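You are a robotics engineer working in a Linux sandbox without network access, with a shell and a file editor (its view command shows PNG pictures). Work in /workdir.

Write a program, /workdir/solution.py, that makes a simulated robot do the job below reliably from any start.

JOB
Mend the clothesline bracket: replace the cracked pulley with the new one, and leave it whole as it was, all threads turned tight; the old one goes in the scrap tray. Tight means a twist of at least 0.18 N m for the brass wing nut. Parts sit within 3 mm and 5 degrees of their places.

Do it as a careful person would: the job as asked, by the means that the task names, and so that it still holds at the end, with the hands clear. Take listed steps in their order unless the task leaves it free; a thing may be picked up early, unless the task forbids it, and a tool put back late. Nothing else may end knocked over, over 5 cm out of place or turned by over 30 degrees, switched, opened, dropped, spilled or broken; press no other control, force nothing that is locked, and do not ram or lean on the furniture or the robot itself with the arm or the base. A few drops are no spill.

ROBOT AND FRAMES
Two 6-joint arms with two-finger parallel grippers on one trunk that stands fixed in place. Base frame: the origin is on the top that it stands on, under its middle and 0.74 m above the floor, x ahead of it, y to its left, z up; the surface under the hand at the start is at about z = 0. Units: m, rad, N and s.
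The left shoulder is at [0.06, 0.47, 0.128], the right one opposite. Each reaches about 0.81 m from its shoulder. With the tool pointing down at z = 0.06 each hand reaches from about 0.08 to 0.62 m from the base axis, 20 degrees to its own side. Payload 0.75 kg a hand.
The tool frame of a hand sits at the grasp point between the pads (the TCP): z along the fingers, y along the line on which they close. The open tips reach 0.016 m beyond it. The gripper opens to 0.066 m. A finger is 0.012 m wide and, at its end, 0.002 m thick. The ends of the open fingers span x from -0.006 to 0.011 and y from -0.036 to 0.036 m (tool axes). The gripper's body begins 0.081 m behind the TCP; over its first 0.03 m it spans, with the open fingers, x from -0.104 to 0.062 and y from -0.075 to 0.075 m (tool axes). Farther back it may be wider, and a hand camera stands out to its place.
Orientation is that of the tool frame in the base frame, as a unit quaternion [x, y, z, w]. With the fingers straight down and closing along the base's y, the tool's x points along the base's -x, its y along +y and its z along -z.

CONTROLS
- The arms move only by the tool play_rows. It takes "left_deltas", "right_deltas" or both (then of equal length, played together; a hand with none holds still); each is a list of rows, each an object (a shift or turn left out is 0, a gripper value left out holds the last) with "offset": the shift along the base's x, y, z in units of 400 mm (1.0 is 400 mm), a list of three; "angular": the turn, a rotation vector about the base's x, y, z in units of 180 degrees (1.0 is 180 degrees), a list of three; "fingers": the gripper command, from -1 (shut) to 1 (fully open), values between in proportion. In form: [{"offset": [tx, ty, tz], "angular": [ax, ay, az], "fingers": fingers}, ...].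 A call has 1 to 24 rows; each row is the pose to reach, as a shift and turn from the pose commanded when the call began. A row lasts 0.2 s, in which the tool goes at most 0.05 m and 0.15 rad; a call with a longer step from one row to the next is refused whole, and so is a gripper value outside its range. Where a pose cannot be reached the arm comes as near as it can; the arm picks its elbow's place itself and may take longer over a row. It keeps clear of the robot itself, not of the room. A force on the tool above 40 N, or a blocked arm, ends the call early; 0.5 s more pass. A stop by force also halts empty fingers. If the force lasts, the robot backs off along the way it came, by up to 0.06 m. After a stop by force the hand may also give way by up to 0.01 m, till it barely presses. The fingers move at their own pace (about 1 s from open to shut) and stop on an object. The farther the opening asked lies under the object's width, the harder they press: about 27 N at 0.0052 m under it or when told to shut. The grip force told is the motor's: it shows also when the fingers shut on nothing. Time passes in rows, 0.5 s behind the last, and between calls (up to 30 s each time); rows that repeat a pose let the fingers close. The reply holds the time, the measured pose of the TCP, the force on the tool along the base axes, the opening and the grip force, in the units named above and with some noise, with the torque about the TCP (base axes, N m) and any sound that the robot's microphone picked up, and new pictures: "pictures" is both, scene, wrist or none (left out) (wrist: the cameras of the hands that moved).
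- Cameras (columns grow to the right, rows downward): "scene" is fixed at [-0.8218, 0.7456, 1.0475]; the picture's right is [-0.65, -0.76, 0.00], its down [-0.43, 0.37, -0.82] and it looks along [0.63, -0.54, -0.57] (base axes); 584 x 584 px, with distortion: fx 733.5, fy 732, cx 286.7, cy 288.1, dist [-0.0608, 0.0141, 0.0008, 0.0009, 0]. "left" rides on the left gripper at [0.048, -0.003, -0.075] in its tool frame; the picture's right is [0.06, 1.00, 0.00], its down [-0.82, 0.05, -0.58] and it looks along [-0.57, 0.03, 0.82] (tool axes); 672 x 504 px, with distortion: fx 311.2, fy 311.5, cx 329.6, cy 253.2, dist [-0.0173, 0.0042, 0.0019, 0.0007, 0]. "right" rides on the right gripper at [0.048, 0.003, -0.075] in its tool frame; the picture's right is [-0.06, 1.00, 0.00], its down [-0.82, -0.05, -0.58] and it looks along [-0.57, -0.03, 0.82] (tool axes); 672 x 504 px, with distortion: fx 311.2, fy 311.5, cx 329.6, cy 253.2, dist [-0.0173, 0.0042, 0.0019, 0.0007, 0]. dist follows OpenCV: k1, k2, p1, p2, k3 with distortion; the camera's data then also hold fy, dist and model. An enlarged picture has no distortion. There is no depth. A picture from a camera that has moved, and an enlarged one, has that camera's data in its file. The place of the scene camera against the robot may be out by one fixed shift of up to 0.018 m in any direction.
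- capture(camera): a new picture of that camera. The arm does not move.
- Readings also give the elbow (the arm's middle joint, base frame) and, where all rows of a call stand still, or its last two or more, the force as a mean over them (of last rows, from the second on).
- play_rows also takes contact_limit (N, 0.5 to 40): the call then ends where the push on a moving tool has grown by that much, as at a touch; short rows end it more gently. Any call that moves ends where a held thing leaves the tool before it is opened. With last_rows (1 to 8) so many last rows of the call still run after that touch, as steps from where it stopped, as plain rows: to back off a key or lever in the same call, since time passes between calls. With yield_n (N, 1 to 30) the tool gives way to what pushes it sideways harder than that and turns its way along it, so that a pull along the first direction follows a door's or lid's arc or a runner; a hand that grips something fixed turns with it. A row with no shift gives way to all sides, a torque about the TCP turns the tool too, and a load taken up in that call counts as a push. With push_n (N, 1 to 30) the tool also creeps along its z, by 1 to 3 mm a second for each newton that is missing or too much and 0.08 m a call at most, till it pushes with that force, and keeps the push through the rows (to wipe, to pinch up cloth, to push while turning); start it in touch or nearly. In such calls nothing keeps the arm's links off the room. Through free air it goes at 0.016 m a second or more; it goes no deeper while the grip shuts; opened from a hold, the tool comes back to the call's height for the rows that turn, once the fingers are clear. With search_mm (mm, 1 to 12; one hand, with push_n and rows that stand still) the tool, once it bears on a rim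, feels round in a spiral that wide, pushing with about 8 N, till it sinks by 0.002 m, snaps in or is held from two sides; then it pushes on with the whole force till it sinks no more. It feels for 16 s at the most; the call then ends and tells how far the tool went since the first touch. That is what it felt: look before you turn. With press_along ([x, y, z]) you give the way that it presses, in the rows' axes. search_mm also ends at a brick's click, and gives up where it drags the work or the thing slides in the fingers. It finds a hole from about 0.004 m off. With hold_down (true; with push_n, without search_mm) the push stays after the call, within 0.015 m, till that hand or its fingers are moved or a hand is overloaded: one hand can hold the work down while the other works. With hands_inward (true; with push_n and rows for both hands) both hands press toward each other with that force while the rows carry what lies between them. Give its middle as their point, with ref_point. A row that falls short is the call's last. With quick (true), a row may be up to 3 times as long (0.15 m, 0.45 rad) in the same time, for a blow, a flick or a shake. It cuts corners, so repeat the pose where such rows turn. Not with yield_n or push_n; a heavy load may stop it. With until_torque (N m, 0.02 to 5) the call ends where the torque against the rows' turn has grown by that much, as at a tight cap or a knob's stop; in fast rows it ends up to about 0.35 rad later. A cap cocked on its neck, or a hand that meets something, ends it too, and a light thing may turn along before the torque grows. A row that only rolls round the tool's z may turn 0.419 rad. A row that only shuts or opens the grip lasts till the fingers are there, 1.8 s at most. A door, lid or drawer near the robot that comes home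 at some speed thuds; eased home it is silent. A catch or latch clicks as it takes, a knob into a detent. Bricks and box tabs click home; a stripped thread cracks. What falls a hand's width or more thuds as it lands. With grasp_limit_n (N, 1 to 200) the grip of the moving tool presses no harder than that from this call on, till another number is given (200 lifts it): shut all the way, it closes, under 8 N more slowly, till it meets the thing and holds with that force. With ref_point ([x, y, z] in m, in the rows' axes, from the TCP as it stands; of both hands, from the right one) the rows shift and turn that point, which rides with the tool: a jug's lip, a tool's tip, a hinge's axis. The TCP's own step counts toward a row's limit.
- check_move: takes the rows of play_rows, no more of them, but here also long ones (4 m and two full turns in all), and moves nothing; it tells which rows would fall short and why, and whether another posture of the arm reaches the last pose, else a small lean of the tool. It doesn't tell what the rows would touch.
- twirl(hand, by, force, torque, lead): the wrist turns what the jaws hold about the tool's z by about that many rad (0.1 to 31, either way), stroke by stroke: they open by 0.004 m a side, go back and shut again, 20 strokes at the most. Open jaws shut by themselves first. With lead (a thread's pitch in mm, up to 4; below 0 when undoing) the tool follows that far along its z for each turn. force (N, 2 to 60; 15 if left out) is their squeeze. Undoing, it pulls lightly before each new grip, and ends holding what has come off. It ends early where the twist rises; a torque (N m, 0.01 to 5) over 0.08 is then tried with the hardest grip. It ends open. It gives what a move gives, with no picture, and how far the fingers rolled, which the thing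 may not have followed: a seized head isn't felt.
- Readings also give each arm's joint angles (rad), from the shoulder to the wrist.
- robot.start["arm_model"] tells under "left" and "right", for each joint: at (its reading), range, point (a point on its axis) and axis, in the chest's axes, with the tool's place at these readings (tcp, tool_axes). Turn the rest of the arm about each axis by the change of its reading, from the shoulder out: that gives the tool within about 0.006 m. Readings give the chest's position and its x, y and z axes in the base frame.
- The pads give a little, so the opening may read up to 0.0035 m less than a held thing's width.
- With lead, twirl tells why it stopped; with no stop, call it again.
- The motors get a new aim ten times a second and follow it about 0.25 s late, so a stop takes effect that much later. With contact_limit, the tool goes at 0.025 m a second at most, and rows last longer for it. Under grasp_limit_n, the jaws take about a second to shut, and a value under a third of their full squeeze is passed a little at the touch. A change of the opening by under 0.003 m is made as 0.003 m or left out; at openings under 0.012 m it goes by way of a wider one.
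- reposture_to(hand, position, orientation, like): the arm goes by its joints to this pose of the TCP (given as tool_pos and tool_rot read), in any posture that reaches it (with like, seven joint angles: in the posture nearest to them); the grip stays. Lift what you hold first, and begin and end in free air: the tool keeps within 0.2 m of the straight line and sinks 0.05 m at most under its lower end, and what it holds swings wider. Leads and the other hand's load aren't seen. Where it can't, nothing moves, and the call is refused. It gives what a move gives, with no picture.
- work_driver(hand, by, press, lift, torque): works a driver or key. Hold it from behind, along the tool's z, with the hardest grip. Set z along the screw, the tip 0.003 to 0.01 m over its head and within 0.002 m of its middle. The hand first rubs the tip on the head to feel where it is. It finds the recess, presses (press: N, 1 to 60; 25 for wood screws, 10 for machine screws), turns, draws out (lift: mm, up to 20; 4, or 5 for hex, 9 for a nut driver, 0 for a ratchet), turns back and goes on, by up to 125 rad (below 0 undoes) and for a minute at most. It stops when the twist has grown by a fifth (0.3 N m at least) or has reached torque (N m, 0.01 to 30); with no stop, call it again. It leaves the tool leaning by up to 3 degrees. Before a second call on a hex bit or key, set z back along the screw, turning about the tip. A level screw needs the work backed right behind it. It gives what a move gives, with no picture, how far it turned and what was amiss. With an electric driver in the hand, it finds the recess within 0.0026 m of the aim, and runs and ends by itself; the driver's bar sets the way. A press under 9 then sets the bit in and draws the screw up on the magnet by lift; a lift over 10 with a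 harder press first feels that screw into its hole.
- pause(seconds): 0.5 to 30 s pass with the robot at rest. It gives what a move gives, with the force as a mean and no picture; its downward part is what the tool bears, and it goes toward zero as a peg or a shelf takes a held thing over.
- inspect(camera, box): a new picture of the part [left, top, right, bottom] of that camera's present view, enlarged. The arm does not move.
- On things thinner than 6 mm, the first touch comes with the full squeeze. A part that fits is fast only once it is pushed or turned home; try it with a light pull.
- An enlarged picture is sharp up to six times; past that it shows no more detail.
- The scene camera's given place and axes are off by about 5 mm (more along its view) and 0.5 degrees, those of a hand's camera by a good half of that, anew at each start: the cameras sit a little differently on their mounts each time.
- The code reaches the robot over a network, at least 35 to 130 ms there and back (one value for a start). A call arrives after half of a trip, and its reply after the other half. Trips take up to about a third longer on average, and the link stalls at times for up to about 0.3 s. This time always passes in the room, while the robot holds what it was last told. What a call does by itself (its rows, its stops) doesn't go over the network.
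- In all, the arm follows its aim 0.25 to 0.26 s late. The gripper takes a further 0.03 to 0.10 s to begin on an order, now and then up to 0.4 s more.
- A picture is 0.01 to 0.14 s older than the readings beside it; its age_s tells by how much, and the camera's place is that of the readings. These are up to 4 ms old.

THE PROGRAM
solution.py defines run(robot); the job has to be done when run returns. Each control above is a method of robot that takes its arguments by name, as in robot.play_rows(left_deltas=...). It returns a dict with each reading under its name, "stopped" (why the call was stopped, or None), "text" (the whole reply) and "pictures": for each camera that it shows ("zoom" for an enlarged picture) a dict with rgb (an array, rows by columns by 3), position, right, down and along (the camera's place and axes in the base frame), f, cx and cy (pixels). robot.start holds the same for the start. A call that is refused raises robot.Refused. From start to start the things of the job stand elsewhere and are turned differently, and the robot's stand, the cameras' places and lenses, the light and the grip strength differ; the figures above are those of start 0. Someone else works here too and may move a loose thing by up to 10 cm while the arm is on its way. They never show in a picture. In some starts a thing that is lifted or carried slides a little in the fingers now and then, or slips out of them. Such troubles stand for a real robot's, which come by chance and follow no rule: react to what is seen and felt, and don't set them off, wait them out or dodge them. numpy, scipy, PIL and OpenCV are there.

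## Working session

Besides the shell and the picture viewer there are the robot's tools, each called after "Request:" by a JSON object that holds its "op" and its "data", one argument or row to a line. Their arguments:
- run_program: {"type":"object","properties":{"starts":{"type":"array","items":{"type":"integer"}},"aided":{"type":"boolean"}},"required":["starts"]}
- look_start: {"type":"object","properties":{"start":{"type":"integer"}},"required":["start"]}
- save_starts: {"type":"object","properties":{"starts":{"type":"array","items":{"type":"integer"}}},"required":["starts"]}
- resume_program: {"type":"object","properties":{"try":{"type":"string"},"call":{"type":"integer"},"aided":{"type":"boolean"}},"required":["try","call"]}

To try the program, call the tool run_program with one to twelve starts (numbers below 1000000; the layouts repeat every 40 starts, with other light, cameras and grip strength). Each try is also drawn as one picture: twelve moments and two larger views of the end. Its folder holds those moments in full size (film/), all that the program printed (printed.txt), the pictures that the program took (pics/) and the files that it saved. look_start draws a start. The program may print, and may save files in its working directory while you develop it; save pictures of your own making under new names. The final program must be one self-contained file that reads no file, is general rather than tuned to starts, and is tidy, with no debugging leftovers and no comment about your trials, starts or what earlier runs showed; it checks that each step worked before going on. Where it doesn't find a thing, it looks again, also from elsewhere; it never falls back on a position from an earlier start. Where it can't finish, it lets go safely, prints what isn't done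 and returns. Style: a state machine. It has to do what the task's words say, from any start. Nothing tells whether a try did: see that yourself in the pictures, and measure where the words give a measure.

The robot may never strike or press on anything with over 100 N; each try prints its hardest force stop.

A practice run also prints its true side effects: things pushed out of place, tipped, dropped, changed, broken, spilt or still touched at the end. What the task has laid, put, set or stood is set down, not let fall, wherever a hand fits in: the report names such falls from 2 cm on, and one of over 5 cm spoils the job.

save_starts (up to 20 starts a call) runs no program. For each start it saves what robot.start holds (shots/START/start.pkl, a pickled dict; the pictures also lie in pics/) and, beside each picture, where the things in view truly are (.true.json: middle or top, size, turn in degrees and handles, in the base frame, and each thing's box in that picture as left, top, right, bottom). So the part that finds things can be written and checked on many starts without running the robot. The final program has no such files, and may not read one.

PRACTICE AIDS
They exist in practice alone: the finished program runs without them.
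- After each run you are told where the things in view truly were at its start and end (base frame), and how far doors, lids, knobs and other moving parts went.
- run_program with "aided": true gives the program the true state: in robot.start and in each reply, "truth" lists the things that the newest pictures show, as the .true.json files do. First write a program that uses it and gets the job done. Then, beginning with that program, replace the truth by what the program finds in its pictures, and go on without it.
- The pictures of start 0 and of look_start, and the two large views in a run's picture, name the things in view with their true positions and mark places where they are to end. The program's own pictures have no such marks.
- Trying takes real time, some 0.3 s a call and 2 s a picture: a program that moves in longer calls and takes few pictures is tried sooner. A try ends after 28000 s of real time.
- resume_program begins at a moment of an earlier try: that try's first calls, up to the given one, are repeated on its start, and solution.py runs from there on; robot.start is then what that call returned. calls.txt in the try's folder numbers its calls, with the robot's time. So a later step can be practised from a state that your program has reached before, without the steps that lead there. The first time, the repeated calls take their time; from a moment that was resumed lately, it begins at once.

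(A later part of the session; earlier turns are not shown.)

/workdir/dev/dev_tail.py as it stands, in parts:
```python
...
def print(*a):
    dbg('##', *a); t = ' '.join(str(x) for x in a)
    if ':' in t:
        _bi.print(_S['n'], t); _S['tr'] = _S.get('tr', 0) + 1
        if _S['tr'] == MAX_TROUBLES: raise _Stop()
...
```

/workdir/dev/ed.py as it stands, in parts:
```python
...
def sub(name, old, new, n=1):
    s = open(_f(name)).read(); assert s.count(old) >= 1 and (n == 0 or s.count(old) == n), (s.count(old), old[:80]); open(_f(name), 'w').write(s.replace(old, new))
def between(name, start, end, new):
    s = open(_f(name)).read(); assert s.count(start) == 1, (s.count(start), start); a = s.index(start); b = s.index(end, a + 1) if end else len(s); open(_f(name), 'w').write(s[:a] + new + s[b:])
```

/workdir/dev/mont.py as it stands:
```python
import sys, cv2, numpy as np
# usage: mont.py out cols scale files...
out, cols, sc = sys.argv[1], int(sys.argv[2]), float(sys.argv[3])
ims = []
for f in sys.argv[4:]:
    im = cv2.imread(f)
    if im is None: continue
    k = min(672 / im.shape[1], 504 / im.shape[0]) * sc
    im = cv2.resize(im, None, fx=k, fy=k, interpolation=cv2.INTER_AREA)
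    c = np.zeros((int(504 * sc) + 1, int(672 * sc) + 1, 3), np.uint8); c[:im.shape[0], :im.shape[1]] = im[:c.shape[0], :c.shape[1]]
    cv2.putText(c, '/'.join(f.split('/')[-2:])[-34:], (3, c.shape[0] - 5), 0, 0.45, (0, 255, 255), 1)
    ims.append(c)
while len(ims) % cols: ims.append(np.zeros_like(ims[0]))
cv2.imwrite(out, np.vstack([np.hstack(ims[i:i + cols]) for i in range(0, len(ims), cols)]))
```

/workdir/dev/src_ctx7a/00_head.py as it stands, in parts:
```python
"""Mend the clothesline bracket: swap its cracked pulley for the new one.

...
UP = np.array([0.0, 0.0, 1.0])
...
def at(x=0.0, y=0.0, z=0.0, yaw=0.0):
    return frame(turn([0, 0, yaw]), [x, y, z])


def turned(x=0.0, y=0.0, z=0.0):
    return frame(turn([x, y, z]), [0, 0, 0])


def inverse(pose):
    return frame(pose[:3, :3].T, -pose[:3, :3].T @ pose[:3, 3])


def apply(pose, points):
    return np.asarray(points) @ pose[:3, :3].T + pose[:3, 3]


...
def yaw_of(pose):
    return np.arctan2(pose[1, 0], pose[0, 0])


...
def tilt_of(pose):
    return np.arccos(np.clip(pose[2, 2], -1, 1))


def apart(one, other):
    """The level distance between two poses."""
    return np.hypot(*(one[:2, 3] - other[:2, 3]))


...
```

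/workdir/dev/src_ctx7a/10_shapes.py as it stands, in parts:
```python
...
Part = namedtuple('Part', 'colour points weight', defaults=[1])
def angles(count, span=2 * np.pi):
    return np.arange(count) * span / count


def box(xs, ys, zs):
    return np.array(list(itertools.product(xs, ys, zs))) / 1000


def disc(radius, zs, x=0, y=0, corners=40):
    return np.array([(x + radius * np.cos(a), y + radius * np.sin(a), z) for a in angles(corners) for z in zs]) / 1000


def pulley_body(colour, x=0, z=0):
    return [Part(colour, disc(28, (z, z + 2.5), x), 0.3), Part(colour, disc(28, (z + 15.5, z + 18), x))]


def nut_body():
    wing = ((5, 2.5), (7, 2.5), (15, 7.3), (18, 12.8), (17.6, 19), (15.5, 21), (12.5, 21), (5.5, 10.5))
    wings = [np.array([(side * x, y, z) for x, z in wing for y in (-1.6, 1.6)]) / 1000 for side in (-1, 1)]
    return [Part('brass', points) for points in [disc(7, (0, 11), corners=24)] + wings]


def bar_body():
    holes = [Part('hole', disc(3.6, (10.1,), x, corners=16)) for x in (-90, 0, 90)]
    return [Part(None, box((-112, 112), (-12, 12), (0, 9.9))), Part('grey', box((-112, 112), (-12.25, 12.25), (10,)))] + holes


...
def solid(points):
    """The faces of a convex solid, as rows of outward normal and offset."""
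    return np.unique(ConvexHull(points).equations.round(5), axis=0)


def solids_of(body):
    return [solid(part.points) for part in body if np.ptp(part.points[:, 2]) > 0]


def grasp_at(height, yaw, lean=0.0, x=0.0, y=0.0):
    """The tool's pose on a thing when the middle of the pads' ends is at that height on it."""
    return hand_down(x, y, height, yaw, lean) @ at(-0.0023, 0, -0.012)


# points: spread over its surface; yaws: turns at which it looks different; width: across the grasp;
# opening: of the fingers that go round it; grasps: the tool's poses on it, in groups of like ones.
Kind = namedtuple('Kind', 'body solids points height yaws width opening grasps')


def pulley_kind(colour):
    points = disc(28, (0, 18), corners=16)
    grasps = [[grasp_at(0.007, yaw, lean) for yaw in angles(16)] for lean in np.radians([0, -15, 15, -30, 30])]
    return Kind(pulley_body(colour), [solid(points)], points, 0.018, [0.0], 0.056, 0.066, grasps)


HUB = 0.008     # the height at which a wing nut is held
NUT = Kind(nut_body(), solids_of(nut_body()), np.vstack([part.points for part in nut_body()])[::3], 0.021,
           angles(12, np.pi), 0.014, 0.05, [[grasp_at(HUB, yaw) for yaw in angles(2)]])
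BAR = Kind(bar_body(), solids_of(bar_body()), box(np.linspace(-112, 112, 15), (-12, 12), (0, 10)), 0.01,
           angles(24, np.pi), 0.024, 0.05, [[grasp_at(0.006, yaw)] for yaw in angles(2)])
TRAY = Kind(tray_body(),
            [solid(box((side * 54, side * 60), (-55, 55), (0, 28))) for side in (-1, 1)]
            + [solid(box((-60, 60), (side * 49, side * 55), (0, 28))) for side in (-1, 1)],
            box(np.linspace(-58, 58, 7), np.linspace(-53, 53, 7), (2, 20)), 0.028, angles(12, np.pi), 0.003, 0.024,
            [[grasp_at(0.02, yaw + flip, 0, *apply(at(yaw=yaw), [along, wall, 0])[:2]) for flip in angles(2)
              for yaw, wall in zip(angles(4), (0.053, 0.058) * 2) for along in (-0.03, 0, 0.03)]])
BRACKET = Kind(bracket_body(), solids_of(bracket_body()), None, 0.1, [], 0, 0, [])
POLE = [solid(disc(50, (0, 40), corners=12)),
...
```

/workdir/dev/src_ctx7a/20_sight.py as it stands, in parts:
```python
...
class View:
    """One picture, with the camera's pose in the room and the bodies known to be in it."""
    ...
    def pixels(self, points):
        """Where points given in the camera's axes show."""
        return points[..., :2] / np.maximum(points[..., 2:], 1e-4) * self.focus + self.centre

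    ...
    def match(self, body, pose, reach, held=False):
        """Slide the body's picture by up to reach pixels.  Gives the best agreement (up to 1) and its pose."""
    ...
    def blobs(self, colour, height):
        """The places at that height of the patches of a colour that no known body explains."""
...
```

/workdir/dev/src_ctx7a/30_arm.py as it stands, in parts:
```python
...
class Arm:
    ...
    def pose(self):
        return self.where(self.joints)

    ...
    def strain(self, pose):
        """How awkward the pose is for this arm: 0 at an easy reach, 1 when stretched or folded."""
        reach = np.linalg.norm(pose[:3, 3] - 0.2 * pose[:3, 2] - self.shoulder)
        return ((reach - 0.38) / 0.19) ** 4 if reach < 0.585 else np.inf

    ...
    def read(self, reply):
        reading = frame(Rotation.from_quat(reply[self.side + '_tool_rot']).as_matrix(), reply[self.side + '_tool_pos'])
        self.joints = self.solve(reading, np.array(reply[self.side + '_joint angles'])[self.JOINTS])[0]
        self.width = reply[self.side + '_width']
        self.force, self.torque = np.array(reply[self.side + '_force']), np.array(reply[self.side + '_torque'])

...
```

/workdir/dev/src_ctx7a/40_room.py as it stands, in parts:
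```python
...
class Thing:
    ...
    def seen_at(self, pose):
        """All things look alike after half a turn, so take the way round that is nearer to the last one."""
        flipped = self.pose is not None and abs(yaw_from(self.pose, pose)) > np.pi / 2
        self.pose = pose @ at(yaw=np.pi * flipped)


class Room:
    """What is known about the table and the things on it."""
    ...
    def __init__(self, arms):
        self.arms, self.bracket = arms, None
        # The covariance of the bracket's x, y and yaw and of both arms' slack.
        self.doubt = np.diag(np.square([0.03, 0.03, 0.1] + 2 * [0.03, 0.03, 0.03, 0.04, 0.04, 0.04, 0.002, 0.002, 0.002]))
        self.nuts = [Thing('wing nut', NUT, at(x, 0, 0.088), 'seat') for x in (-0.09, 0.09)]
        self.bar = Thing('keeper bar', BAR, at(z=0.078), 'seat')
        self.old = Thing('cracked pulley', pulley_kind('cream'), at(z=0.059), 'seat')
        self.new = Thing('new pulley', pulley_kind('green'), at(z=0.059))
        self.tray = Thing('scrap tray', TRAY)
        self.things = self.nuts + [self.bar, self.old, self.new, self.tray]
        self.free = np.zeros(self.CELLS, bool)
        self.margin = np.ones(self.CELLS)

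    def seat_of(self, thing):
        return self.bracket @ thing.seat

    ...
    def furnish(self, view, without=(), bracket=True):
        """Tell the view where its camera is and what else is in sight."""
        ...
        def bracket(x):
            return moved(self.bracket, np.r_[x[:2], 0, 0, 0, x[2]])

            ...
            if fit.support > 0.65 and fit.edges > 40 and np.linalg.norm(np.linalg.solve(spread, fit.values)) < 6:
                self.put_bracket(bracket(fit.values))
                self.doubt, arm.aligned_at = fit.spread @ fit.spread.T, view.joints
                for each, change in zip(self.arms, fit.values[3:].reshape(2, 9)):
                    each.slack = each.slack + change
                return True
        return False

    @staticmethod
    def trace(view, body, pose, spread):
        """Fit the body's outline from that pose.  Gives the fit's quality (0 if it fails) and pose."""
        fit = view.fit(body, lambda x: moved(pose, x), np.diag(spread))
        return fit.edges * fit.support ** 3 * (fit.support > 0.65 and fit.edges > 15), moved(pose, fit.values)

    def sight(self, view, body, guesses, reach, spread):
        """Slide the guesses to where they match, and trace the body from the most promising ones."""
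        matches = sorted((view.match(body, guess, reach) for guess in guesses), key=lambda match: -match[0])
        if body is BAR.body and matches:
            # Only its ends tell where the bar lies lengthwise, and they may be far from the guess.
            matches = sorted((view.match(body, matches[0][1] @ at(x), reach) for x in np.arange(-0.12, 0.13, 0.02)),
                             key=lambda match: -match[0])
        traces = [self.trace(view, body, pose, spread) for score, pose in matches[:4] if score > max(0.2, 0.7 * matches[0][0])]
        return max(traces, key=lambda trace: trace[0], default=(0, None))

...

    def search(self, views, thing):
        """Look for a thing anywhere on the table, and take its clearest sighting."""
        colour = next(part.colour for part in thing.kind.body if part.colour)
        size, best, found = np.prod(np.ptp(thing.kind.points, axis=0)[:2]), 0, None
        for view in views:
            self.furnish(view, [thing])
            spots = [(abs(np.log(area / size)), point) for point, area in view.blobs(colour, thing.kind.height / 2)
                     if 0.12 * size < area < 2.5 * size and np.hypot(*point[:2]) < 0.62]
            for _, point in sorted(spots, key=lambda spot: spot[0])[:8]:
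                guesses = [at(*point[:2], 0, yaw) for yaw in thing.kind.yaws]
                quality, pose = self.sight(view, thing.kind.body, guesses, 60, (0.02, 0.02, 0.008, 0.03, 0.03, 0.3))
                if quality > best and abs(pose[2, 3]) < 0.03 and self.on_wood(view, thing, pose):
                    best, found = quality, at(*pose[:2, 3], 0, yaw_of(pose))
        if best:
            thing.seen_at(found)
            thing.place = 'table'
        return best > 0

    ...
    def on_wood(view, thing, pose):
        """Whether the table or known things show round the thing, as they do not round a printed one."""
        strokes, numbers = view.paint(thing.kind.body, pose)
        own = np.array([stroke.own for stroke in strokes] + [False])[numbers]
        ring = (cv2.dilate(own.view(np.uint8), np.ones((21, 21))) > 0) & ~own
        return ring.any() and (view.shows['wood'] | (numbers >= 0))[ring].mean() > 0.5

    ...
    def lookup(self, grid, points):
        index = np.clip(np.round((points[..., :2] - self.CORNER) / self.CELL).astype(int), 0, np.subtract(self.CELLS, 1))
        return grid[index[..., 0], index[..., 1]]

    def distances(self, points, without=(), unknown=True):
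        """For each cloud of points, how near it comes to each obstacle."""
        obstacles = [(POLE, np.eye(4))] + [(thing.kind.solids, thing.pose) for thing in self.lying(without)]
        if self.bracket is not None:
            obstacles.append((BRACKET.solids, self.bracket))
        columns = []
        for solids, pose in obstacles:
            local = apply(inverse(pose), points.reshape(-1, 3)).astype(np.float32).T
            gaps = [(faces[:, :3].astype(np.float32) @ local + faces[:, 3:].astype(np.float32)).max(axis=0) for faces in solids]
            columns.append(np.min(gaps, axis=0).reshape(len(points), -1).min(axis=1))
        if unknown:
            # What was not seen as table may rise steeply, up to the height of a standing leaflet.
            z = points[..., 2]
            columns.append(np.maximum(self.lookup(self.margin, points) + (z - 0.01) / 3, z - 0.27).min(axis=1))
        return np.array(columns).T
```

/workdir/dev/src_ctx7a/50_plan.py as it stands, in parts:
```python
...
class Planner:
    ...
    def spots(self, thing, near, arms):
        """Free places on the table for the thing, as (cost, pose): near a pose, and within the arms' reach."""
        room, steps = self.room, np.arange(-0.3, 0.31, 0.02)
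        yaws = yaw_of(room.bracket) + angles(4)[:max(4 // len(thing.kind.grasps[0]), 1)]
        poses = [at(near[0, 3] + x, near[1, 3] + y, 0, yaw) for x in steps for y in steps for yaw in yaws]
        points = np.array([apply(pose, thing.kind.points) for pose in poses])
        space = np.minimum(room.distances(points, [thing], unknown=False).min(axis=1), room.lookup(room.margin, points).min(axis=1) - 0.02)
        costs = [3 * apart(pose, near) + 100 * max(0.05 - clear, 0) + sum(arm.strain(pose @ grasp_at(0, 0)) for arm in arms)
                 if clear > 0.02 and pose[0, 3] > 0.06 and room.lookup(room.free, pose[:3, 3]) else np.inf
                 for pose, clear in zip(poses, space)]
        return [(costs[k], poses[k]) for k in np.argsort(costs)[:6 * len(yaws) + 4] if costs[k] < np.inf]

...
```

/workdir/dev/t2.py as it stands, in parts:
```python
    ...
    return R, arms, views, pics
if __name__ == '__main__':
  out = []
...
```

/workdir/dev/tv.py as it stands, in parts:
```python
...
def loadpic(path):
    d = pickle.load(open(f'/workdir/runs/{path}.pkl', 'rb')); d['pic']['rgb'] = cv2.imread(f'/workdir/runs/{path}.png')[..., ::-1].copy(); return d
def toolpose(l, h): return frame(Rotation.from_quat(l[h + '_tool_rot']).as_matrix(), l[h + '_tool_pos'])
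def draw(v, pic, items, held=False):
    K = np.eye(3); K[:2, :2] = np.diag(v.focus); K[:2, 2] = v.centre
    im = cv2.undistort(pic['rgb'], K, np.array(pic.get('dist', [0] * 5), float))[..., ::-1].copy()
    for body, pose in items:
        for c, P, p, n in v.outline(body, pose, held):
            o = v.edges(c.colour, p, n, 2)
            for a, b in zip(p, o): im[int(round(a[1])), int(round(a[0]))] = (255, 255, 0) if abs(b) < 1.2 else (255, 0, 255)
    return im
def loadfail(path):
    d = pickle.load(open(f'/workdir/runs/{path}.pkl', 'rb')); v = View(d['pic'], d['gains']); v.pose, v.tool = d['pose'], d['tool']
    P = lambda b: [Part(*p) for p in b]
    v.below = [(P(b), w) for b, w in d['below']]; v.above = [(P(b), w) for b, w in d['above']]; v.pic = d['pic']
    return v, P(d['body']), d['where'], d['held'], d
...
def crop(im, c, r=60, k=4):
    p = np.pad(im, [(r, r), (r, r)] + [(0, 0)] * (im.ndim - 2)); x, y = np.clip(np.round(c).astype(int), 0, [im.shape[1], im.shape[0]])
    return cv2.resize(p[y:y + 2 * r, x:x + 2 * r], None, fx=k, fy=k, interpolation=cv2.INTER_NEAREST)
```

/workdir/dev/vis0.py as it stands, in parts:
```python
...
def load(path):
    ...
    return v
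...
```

View /workdir/pics/v.png

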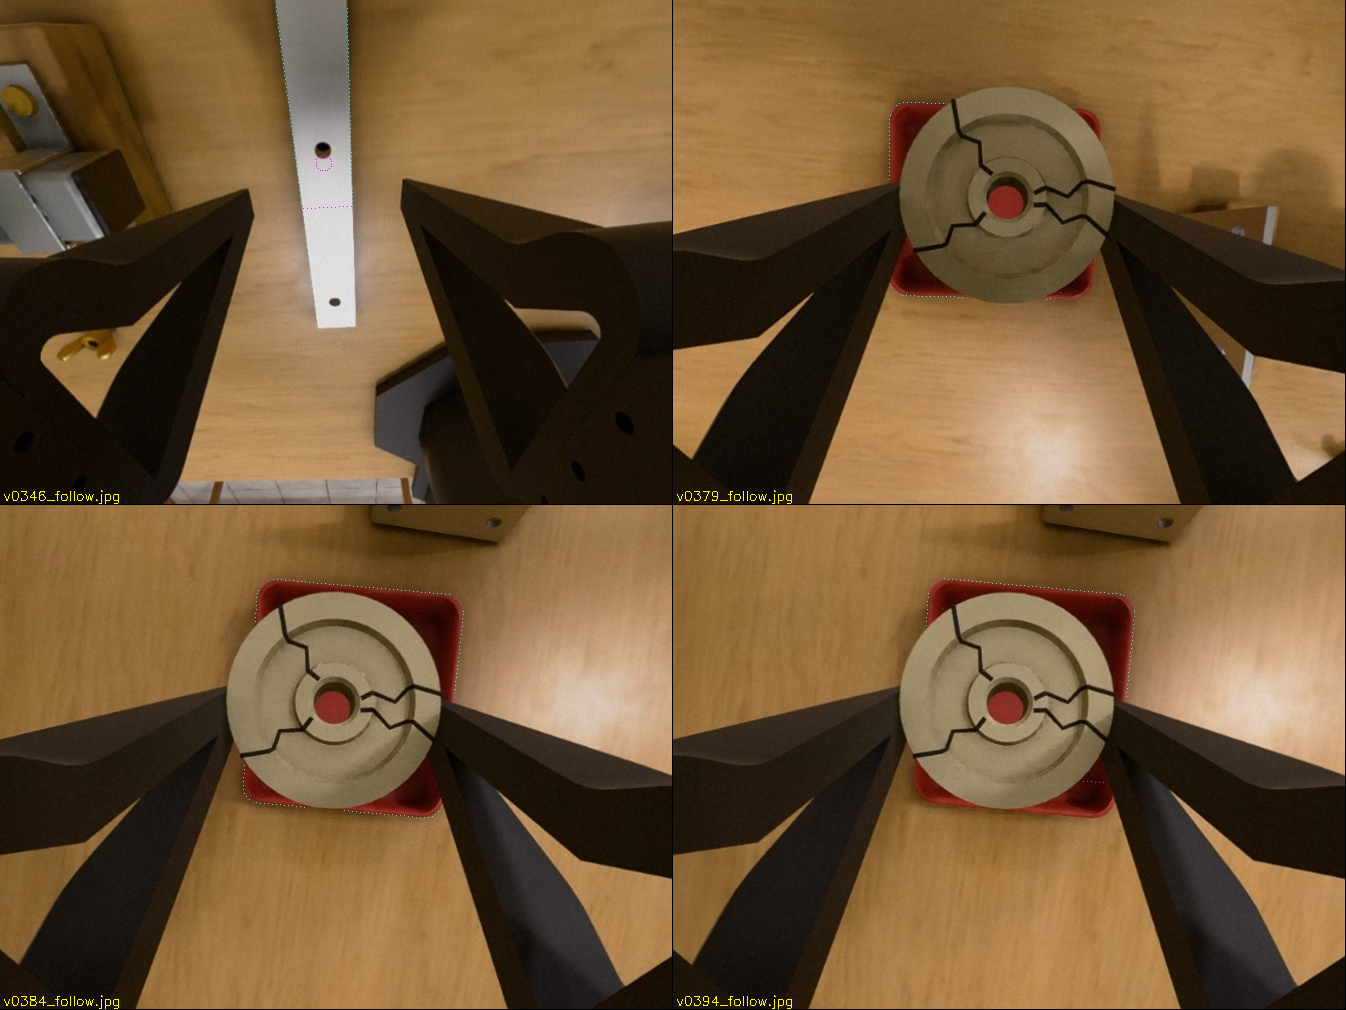

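```bash
cd /workdir/runs/029_start216; awk '$2>=590 && $2<=830 && $4=="capture"' calls.txt | tr '\n' ';'; echo; python3 - <<'E'
import json, glob, os
fs = sorted(glob.glob('pics/*.json'))
print(len(fs), json.load(open(fs[40])).keys())
for f in fs:
    d = json.load(open(f)); n = int(os.path.basename(f).split('_')[0])
    if 320 < n < 470: print(os.path.basename(f), [round(v * 1000) for v in d['position']], [round(v, 2) for v in d['along']])
E
```

```text
286 599.4 s capture;291 605.7 s capture;299 623.0 s capture;305 628.9 s capture;307 633.6 s capture;310 641.1 s capture;313 645.6 s capture;319 656.9 s capture;327 673.7 s capture;345 686.7 s capture;349 698.0 s capture;353 709.1 s capture;355 713.1 s capture;358 718.2 s capture;364 725.8 s capture;365 726.2 s capture;373 743.0 s capture;385 750.7 s capture;395 753.7 s capture;398 761.7 s capture;400 765.8 s capture;403 770.4 s capture;409 778.0 s capture;413 789.5 s capture;415 793.5 s capture;419 804.5 s capture;421 814.6 s capture;425 819.6 s capture;434 828.8 s capture;
157 dict_keys(['position', 'right', 'down', 'along', 'f', 'cx', 'cy', 'fy', 'dist', 'model', 'age_s'])
328_right.json [186, -56, 234] [0.03, 0.54, -0.84]
333_right.json [52, -86, 160] [0.49, 0.16, -0.85]
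341_right.json [48, -89, 146] [0.52, 0.16, -0.84]
348_right.json [184, -149, 239] [0.02, 0.58, -0.81]
350_right.json [184, -148, 189] [0.03, 0.6, -0.8]
353_right.json [182, -148, 169] [0.05, 0.62, -0.79]
356_right.json [183, -148, 212] [0.04, 0.6, -0.8]
362_right.json [386, -387, 149] [0.62, -0.03, -0.79]
371_right.json [388, -392, 142] [0.59, -0.04, -0.81]
389_left.json [198, -126, 225] [0.03, 0.37, -0.93]
393_left.json [193, -122, 189] [0.01, 0.28, -0.96]
398_left.json [194, -128, 160] [0.01, 0.32, -0.95]
400_left.json [194, -131, 162] [0.01, 0.34, -0.94]
403_left.json [195, -133, 200] [0.0, 0.36, -0.93]
409_left.json [208, 189, 211] [0.34, 0.07, -0.94]
410_left.json [208, 188, 211] [0.34, 0.07, -0.94]
419_left.json [206, 196, 154] [0.34, 0.06, -0.94]
431_right.json [194, -376, 171] [0.6, -0.03, -0.8]
441_right.json [196, -376, 168] [0.59, 0.01, -0.8]
444_right.json [197, -375, 119] [0.6, 0.03, -0.8]
446_right.json [200, -373, 93] [0.59, 0.01, -0.8]
449_right.json [197, -373, 139] [0.58, 0.02, -0.81]
455_right.json [184, -147, 209] [0.05, 0.62, -0.78]
460_right.json [182, -147, 185] [0.05, 0.62, -0.79]
462_right.json [182, -147, 184] [0.05, 0.63, -0.78]
466_right.json [183, -147, 185] [0.05, 0.63, -0.77]
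468_right.json [183, -151, 150] [0.07, 0.66, -0.75]
```

```bash
cd /workdir/runs/029_start216; python3 ../../dev/mont.py /workdir/pics/v.png 2 1 pics/362_right.png pics/371_right.png film/06_595s.png film/07_827s.png; sed -n '310,345p' calls.txt | tr '\n' ';'
```

```text
310 641.1 s capture;311 643.0 s play_rows;312 645.6 s play_rows;313 645.6 s capture;314 646.7 s check_move;315 648.5 s check_move;316 650.5 s play_rows;317 654.2 s play_rows;318 656.8 s play_rows;319 656.9 s capture;320 660.7 s play_rows;321 664.0 s play_rows;322 667.9 s play_rows;323 669.0 s play_rows;324 670.7 s play_rows;325 672.0 s play_rows;326 673.6 s play_rows;327 673.7 s capture;328 674.6 s check_move;329 674.8 s check_move;330 674.9 s check_move;331 675.1 s check_move;332 675.2 s check_move;333 675.4 s check_move;334 675.6 s check_move;335 675.8 s check_move;336 676.0 s check_move;337 676.9 s check_move;338 677.3 s check_move;339 677.9 s check_move;340 678.5 s check_move;341 679.0 s check_move;342 681.6 s play_rows;343 682.3 s check_move;344 686.6 s play_rows;345 686.7 s capture;
```

View /workdir/pics/v.png

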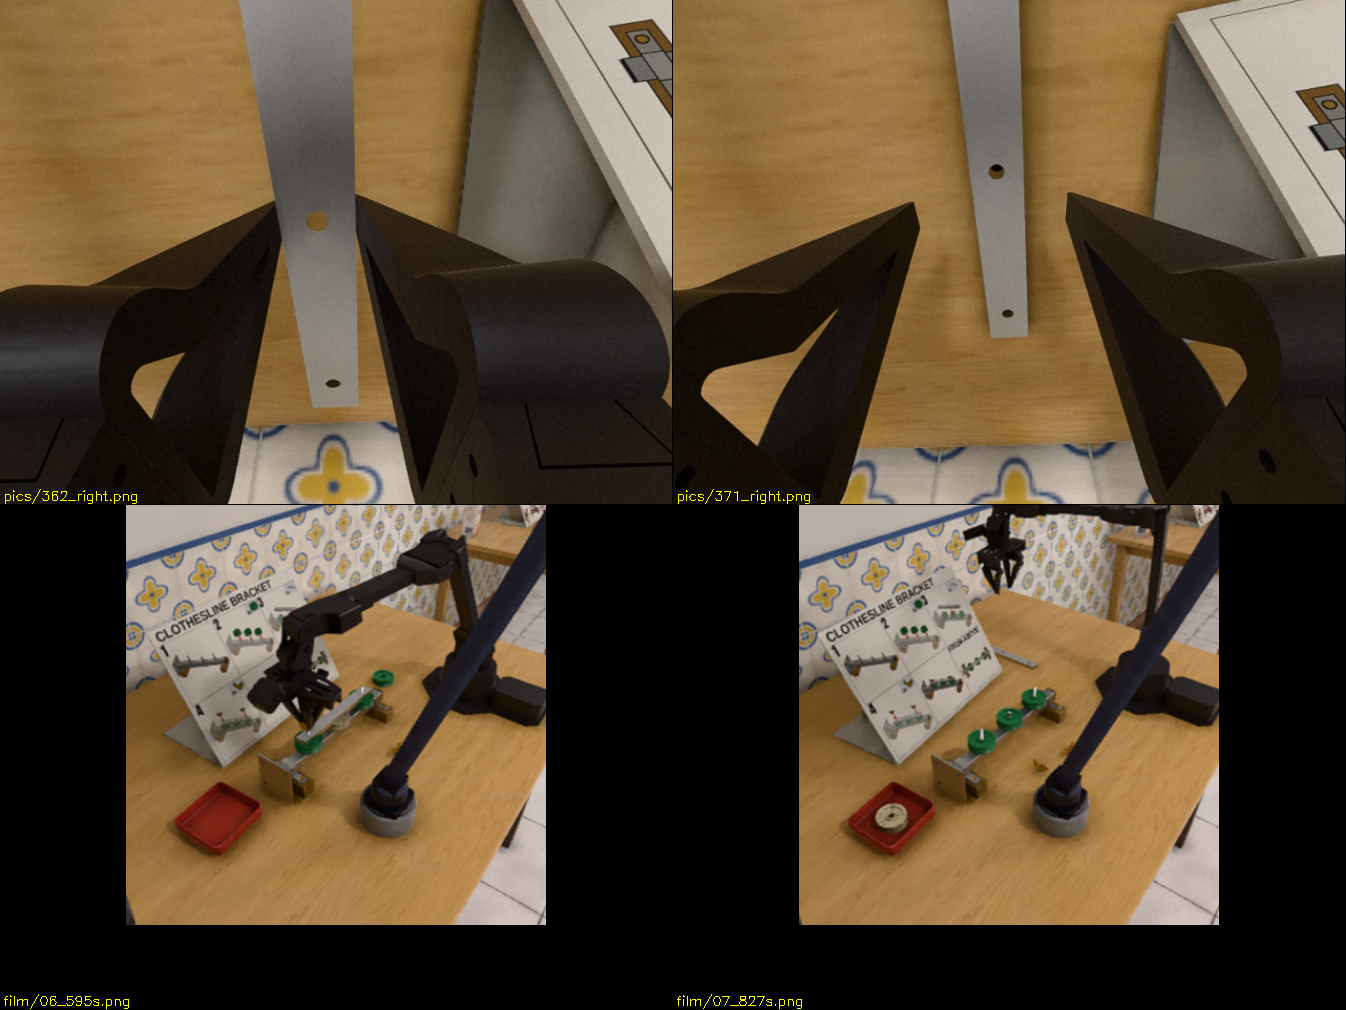

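```bash
cd /workdir/dev; cat ed.py; cat > t11.py <<'E'
# replay ok follow pkls (picture from pics/): t11.py run/vNNNN_follow ...
exec(open('/workdir/dev/tv.py').read())
import os
def loadok(path):
    d = pickle.load(open(f'/workdir/runs/{path}.pkl', 'rb'))
    if d['pic'] is None:
        run, name = path.split('/'); n = int(name[1:5])
        caps = [int(l.split()[0]) for l in open(f'/workdir/runs/{run}/calls.txt') if l.strip().endswith('capture')]
        fs = sorted((f for f in glob.glob(f'/workdir/runs/{run}/pics/*.json') if not os.path.basename(f).startswith('000_') and 'true' not in f), key=lambda f: int(os.path.basename(f).split('_')[0]))
        f = fs[caps.index(n)]
        pic = json.load(open(f)); pic['rgb'] = cv2.imread(f[:-5] + '.png')[..., ::-1].copy(); d['pic'] = pic
    v = View(d['pic'], d['gains']); v.pose, v.tool = d['pose'], d['tool']
    P = lambda b: [Part(*p) for p in b]
    v.below = [(P(b), w) for b, w in d['below']]; v.above = [(P(b), w) for b, w in d['above']]; v.pic = d['pic']
    return v, P(d['body']), d['where'], d['held'], d
if __name__ == '__main__':
    for name, guess in (('v0379_follow', at(0.327, 0.1976, 0, np.radians(94))), ('v0389_follow', at(0.3248, 0.1984, 0, np.radians(94))), ('v0394_follow', at(0.3365, 0.2131, -0.01, np.radians(97)))):
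        v, body, where, held, d = loadok('030_start237/' + name)
        print(name, np.array(v.pic['position']), v.pose[:3, 3])
        for yaw in (0, np.pi / 2):
            s, p = v.match(TRAY.body, guess @ at(yaw=yaw), 40)
            q, r = Room.trace(v, TRAY.body, p, (0.01, 0.01, 0.004, 0.02, 0.02, 0.3))
            print('  ', round(s, 2), p[:3, 3], round(q), r[:3, 3], np.degrees(yaw_of(r)).round())
E
python3 t11.py; cd ../runs/030_start238; awk -v a=405 -v b=425 '$1>=a && $1<=b' dbg.txt | grep -v align | cut -c1-210
```

```text
# tiny edit helper: sub(file, old, new), between(file, start, end, new)
def _f(name):
    import glob; return glob.glob(f'/workdir/dev/src/*{name}*.py')[0] if '.' not in name else '/workdir/dev/' + name
def sub(name, old, new, n=1):
    s = open(_f(name)).read(); assert s.count(old) >= 1 and (n == 0 or s.count(old) == n), (s.count(old), old[:80]); open(_f(name), 'w').write(s.replace(old, new))
def between(name, start, end, new):
    s = open(_f(name)).read(); assert s.count(start) == 1, (s.count(start), start); a = s.index(start); b = s.index(end, a + 1) if end else len(s); open(_f(name), 'w').write(s[:a] + new + s[b:])
v0379_follow [0.31   0.1856 0.2165] [0.3154 0.1943 0.2133]
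   0.19 [0.3347 0.2064 0.    ] 65 [0.3356 0.2033 0.004 ] 96.0
   0.27 [0.3378 0.212  0.    ] 0 [0.3401 0.2081 0.005 ] -173.0
v0389_follow [0.3093 0.1879 0.209 ] [0.3148 0.1966 0.2058]
   0.18 [0.3352 0.2035 0.    ] 61 [0.336  0.2029 0.004 ] 96.0
   0.29 [0.3388 0.2127 0.    ] 27 [ 0.3366  0.213  -0.0099] -173.0
v0394_follow [0.3291 0.2185 0.1981] [0.3356 0.2222 0.1964]
   0.19 [ 0.3185  0.1856 -0.01  ] 70 [ 0.3245  0.1984 -0.0011] 94.0
   0.25 [ 0.3245  0.1866 -0.01  ] 47 [ 0.3243  0.1861 -0.0159] -176.0
 405  792.5  plan put right 0.26 [196.6, -92.8, 77.0] y-90 t15.0 [0. 0. 1.] 0.1s
 406  792.5  plan put right 0.13 [196.7, -95.8, 78.0] y-90 t0.0 [0. 0. 1.] 0.1s
 406  792.5  plan transfer right 0.76 [48.6, -288.5, 19.3] y-104 t0.1 [0. 0. 1.] 1.2s
 407  792.5   route right [[45, -293, 93], [49, -288, 94], [49, -288, 94]] 0.3s
 409  796.2   follow new pulley True ['0.98/108', '0.97/107'] [44.8, -291.2, 1.7] y-12 t0.4 d [-3.2, -0.5, 1.4] tool [3.6, 1.8, 95.8] TRUE [46.0, -296.0, 9.0] y179 t0 err [-1.1, 4.8, 1.7]
 411  804.3    settle 2 [45.4, -288.9, 46.7] y-102 t0.4 [-0.2, -0.6, -0.7] F [0.5, 3.2, -0.4]
 412  804.3   follow new pulley True ['0.99/132', '0.99/132'] [46.0, -289.9, 1.4] y-11 t0.6 d [1.1, 1.3, -0.3] tool [2.1, -1.2, 44.4] TRUE [46.0, -296.0, 9.0] y179 t0 err [-0.1, 6.2, 1.4]
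 413  808.6    settle 1 [46.3, -287.5, 20.4] y-101 t0.6 [-0.1, -0.2, -0.1] F [0.5, 0.5, 0.1]
 414  808.6   follow new pulley True ['0.99/140', '0.99/142'] [46.6, -289.7, 1.5] y-12 t1.0 d [0.6, 0.2, 0.2] tool [3.1, -0.5, 18.8] TRUE [46.0, -296.0, 9.0] y179 t0 err [0.6, 6.4, 1.5]
 416  813.1    play right 9 {'contact_limit': 22} [49.9, -298.7, 52.0] F [1.3, -0.6, 1.4] Tz 0.02 w 0.0 ['stopped in row 7 (right hand): the held thing left the tool; the commanded pose is now the measured one'
 416  813.1 ## mount: the new pulley slipped in the fingers
 418  816.5    rise in tool axes [3.8, -0.5, -45.4] F [-0.7, 0.2, -2.6]
 418  816.5 ## find new pulley
 420  816.5   route right [[46, -290, 105], [46, -292, 200], [46, -292, 200]] 0.6s
 422  820.6   follow new pulley True ['1.00/94', '0.93/87'] [45.2, -295.6, 6.1] y3 t1.7 d [-1.2, -3.2, -30.5] tool [3.9, -4.2, 191.1] TRUE [47.0, -300.0, 9.0] y-175 t0 err [-2.0, 4.4, 6.1]
 422  820.6 ## mount new pulley
 423  820.6    check: right hand would fall short: row 11, 12 (row 11: the arm would meet the robot's body; short by 0.017 m and 0.0 rad; no clear posture reaches the last pose from here; it does with the tool 
```

```bash
cd /workdir/dev; python3 - <<'E'
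from ed import *
sub('room', """        traces = [self.trace(view, body, pose, spread) for score, pose in matches[:4] if score > max(0.2, 0.7 * matches[0][0])]
""", """        least = 0.1 if body is TRAY.body else 0.2       # a held pulley hides most of the tray
        traces = [self.trace(view, body, pose, spread) for score, pose in matches[:4] if score > max(least, 0.6 * matches[0][0])]
""")
sub('room', """            # What was not seen as table may rise steeply, up to the height of a standing leaflet.
            z = points[..., 2]
            columns.append(np.maximum(self.lookup(self.margin, points) + (z - 0.01) / 3, z - 0.27).min(axis=1))
""", """            # What was not seen as table may rise as high as a standing leaflet: surely if steeply, perhaps sheer.
            z, margin = points[..., 2], self.lookup(self.margin, points)
            sheer, steep = (np.maximum(margin + slope * z, z - 0.27).min(axis=1) for slope in (0, 0.32))
            columns.append(np.clip(0.008, sheer, steep))
""")
sub('plan', """        costs = [3 * apart(pose, near) + 100 * max(0.05 - clear, 0) + sum(arm.strain(pose @ grasp_at(0, 0)) for arm in arms)
""", """        costs = [3 * apart(pose, near) + 100 * max(0.05 - clear, 0) + 30 * max(0.12 - room.lookup(room.margin, pose[:3, 3]), 0)
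                 + sum(arm.strain(pose @ grasp_at(0, 0)) for arm in arms)
""")
E
cat > t12.py <<'E'
# fallen-thing search on the forced-drop pictures
exec(open('/workdir/dev/tv.py').read())
from multiprocessing import Pool
cv2.setNumThreads(1)
def setup(path):
    v, body, where, held, d = loadfail(path)
    room = Room([]); room.furnish = lambda *a, **k: None; room.bracket = d['bracket']
    th = {'wing nut': room.nuts[0], 'keeper bar': room.bar, 'cracked pulley': room.old, 'new pulley': room.new}[d['name']]
    th.pose, th.place = where, None
    if th.kind is NUT: th.seat = min((n.seat for n in room.nuts), key=lambda s: apart(room.bracket @ s, where))
    return v, room, th, d
def one(path):
    v, room, th, d = setup(path); t = time.time()
    ok = room.search([v], th, True); tr = d['truth']
    c = apply(th.pose, UP * th.kind.height / 2)
    tilt = np.degrees(tilt_of(th.pose))
    s = '%-32s %s' % (path, 'true %s t%3d' % ((np.array(tr['centre']) * 1e3).round().astype(int), tr['tilt']) if tr else 'true ?')
    if ok: s += ' | t%3d' % tilt + (' err %s' % ((c - tr['centre']) * 1e3).round().astype(int) if tr else str(c)) + ' ' + getattr(room, 'note', '')
    bad = not ok or not tr or np.linalg.norm(c - tr['centre']) > 0.018 or min(abs(tilt - tr['tilt']), abs(180 - tilt - tr['tilt']) if th.kind is not NUT else 999) > 17
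    im = draw(v, v.pic, [(th.kind.body, th.pose)] if ok else [])
    px = v.pixels(apply(inverse(v.pose), np.array(tr['centre']) if tr else c))
    r = 130 if th.kind is not NUT else 65
    cv2.imwrite('/tmp/d_' + path.replace('/', '_') + '.png', cv2.resize(crop(im, px, r, 1), (260, 260), interpolation=cv2.INTER_NEAREST))
    return ('BAD ' if bad and ok else 'MISS' if bad else 'ok  ') + s + ' %.0fs' % (time.time() - t)
if __name__ == '__main__':
    fs = [f[len('/workdir/runs/'):-4] for f in sorted(glob.glob('/workdir/runs/0*/d0*%s*.pkl' % (sys.argv[1] if len(sys.argv) > 1 else '')))]
    with Pool() as p: R = p.map(one, fs, 1)
    for r in R:
        if not r.startswith('ok') or len(sys.argv) > 2: print(r)
    print(Counter(r[:4] for r in R), np.mean([float(r.split()[-1][:-1]) for r in R]))
E
nproc; ls ../runs/028*/d0*.pkl | wc -l
```

```text
2
132
```

```bash
cd /workdir/dev; python3 - <<'E'
from ed import *
between('shapes', "# points: spread over its surface;", "TRAY = Kind(", '''# points: spread over its surface; yaws: turns at which it looks different; width: across the grasp;
# opening: of the fingers that go round it; grasps: the tool's poses on it, in groups of like ones;
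# tilts: about its x axis, at which it may come to lie; girth: the height and width at which it is held then.
Kind = namedtuple('Kind', 'body solids points height yaws width opening grasps tilts girth', defaults=[(), None])


def pulley_kind(colour):
    points = disc(28, (0, 18), corners=16)
    grasps = [[grasp_at(0.007, yaw, lean) for yaw in angles(16)] for lean in np.radians([0, -15, 15, -30, 30])]
    return Kind(pulley_body(colour), [solid(points)], points, 0.018, [0.0], 0.056, 0.066, grasps, (0.5, 1.57), (0.009, 0.056))


HUB = 0.008     # the height at which a wing nut is held
NUT = Kind(nut_body(), solids_of(nut_body()), np.vstack([part.points for part in nut_body()])[::3], 0.021,
           angles(12, np.pi), 0.014, 0.05, [[grasp_at(HUB, yaw) for yaw in angles(2)]], (1.57, 2.03), (0.014, 0.036))
BAR = Kind(bar_body(), solids_of(bar_body()), box(np.linspace(-112, 112, 15), (-12, 12), (0, 10)), 0.01,
           angles(24, np.pi), 0.024, 0.05, [[grasp_at(0.006, yaw)] for yaw in angles(2)])
''')
sub('shapes', "TRAY = Kind(", '''TRAY = Kind(''')
sub('shapes', "BRACKET = Kind(", "BRACKET = Kind(")
open('src/10_shapes.py', 'w').write(open('src/10_shapes.py').read()) if False else None
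E
python3 - <<'E'
import sys; sys.path.insert(0, '/workdir/dev')
from ed import *
between('room', "    def search(self, views, thing):", "    @staticmethod\n    def on_wood", '''    def search(self, views, thing, fallen=False):
        """Look for a thing anywhere on the table, and take its clearest sighting.

        A thing that has fallen may also lie tipped over, or on the bracket.
        """
        kind, best, found = thing.kind, 0, None
        colour = next(part.colour for part in kind.body if part.colour)
        size, tilts = np.prod(np.ptp(kind.points, axis=0)[:2]), (0, *kind.tilts * fallen)
        for view, height in itertools.product(views, (0, 0.06, 0.088) if fallen else (0,)):
            self.furnish(view, [thing])
            spots = sorted(((abs(np.log(area / size)), point) for point, area in view.blobs(colour, height + kind.height / 2)
                            if 0.12 * size < area < 2.5 * size and np.hypot(*point[:2]) < 0.62), key=lambda spot: spot[0])
            points = [point for _, point in spots] + ([self.seat_of(thing)[:3, 3]] if height else [])
            for point, tilt in itertools.product([point for point in points if self.bears(point, height)][:8], tilts):
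                guesses = [resting(kind, at(*point[:2], height, yaw), tilt) for yaw in (angles(18) if tilt else kind.yaws)]
                sway = 0.2 if tilt or height else 0.03
                quality, pose = self.sight(view, kind.body, guesses, 60, (0.02, 0.02, 0.008, sway, sway, 0.3))
                if not quality:
                    continue
                points, is_level = apply(pose, kind.points), tilt_of(pose) < 0.15
                quality *= 1.25 if is_level else 1
                if quality > best and self.bears(points.mean(axis=0), points[:, 2].min()) and self.on_wood(view, thing, pose):
                    best, found = quality, at(*pose[:2, 3], 0, yaw_of(pose)) if is_level and not height else pose
        if best:
            thing.seen_at(found)
            thing.place = 'table'
        return best > 0

    def bears(self, point, height):
        """Whether a thing could lie at that height there: on the table or on the bracket."""
        along, across, _ = abs(apply(inverse(self.bracket), point))
        return abs(height) < 0.03 or 0.03 < height < 0.115 and along < 0.2 and across < 0.04

''')
sub('shapes', "# points: spread over its surface;", '''def resting(kind, spot, tilt):
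    """A thing's pose when it lies on a spot, tipped about its x axis."""
    points = apply(turned(x=tilt), kind.points)
    return spot @ at(0, -points[:, 1].mean(), -points[:, 2].min()) @ turned(x=tilt) if tilt else spot


# points: spread over its surface;''')
E
time python3 t12.py '' all | cut -c1-150
```

```text
Still running in the background as job /tmp/bash_jobs.1000/73b7110fb68e (pid 8117).
```

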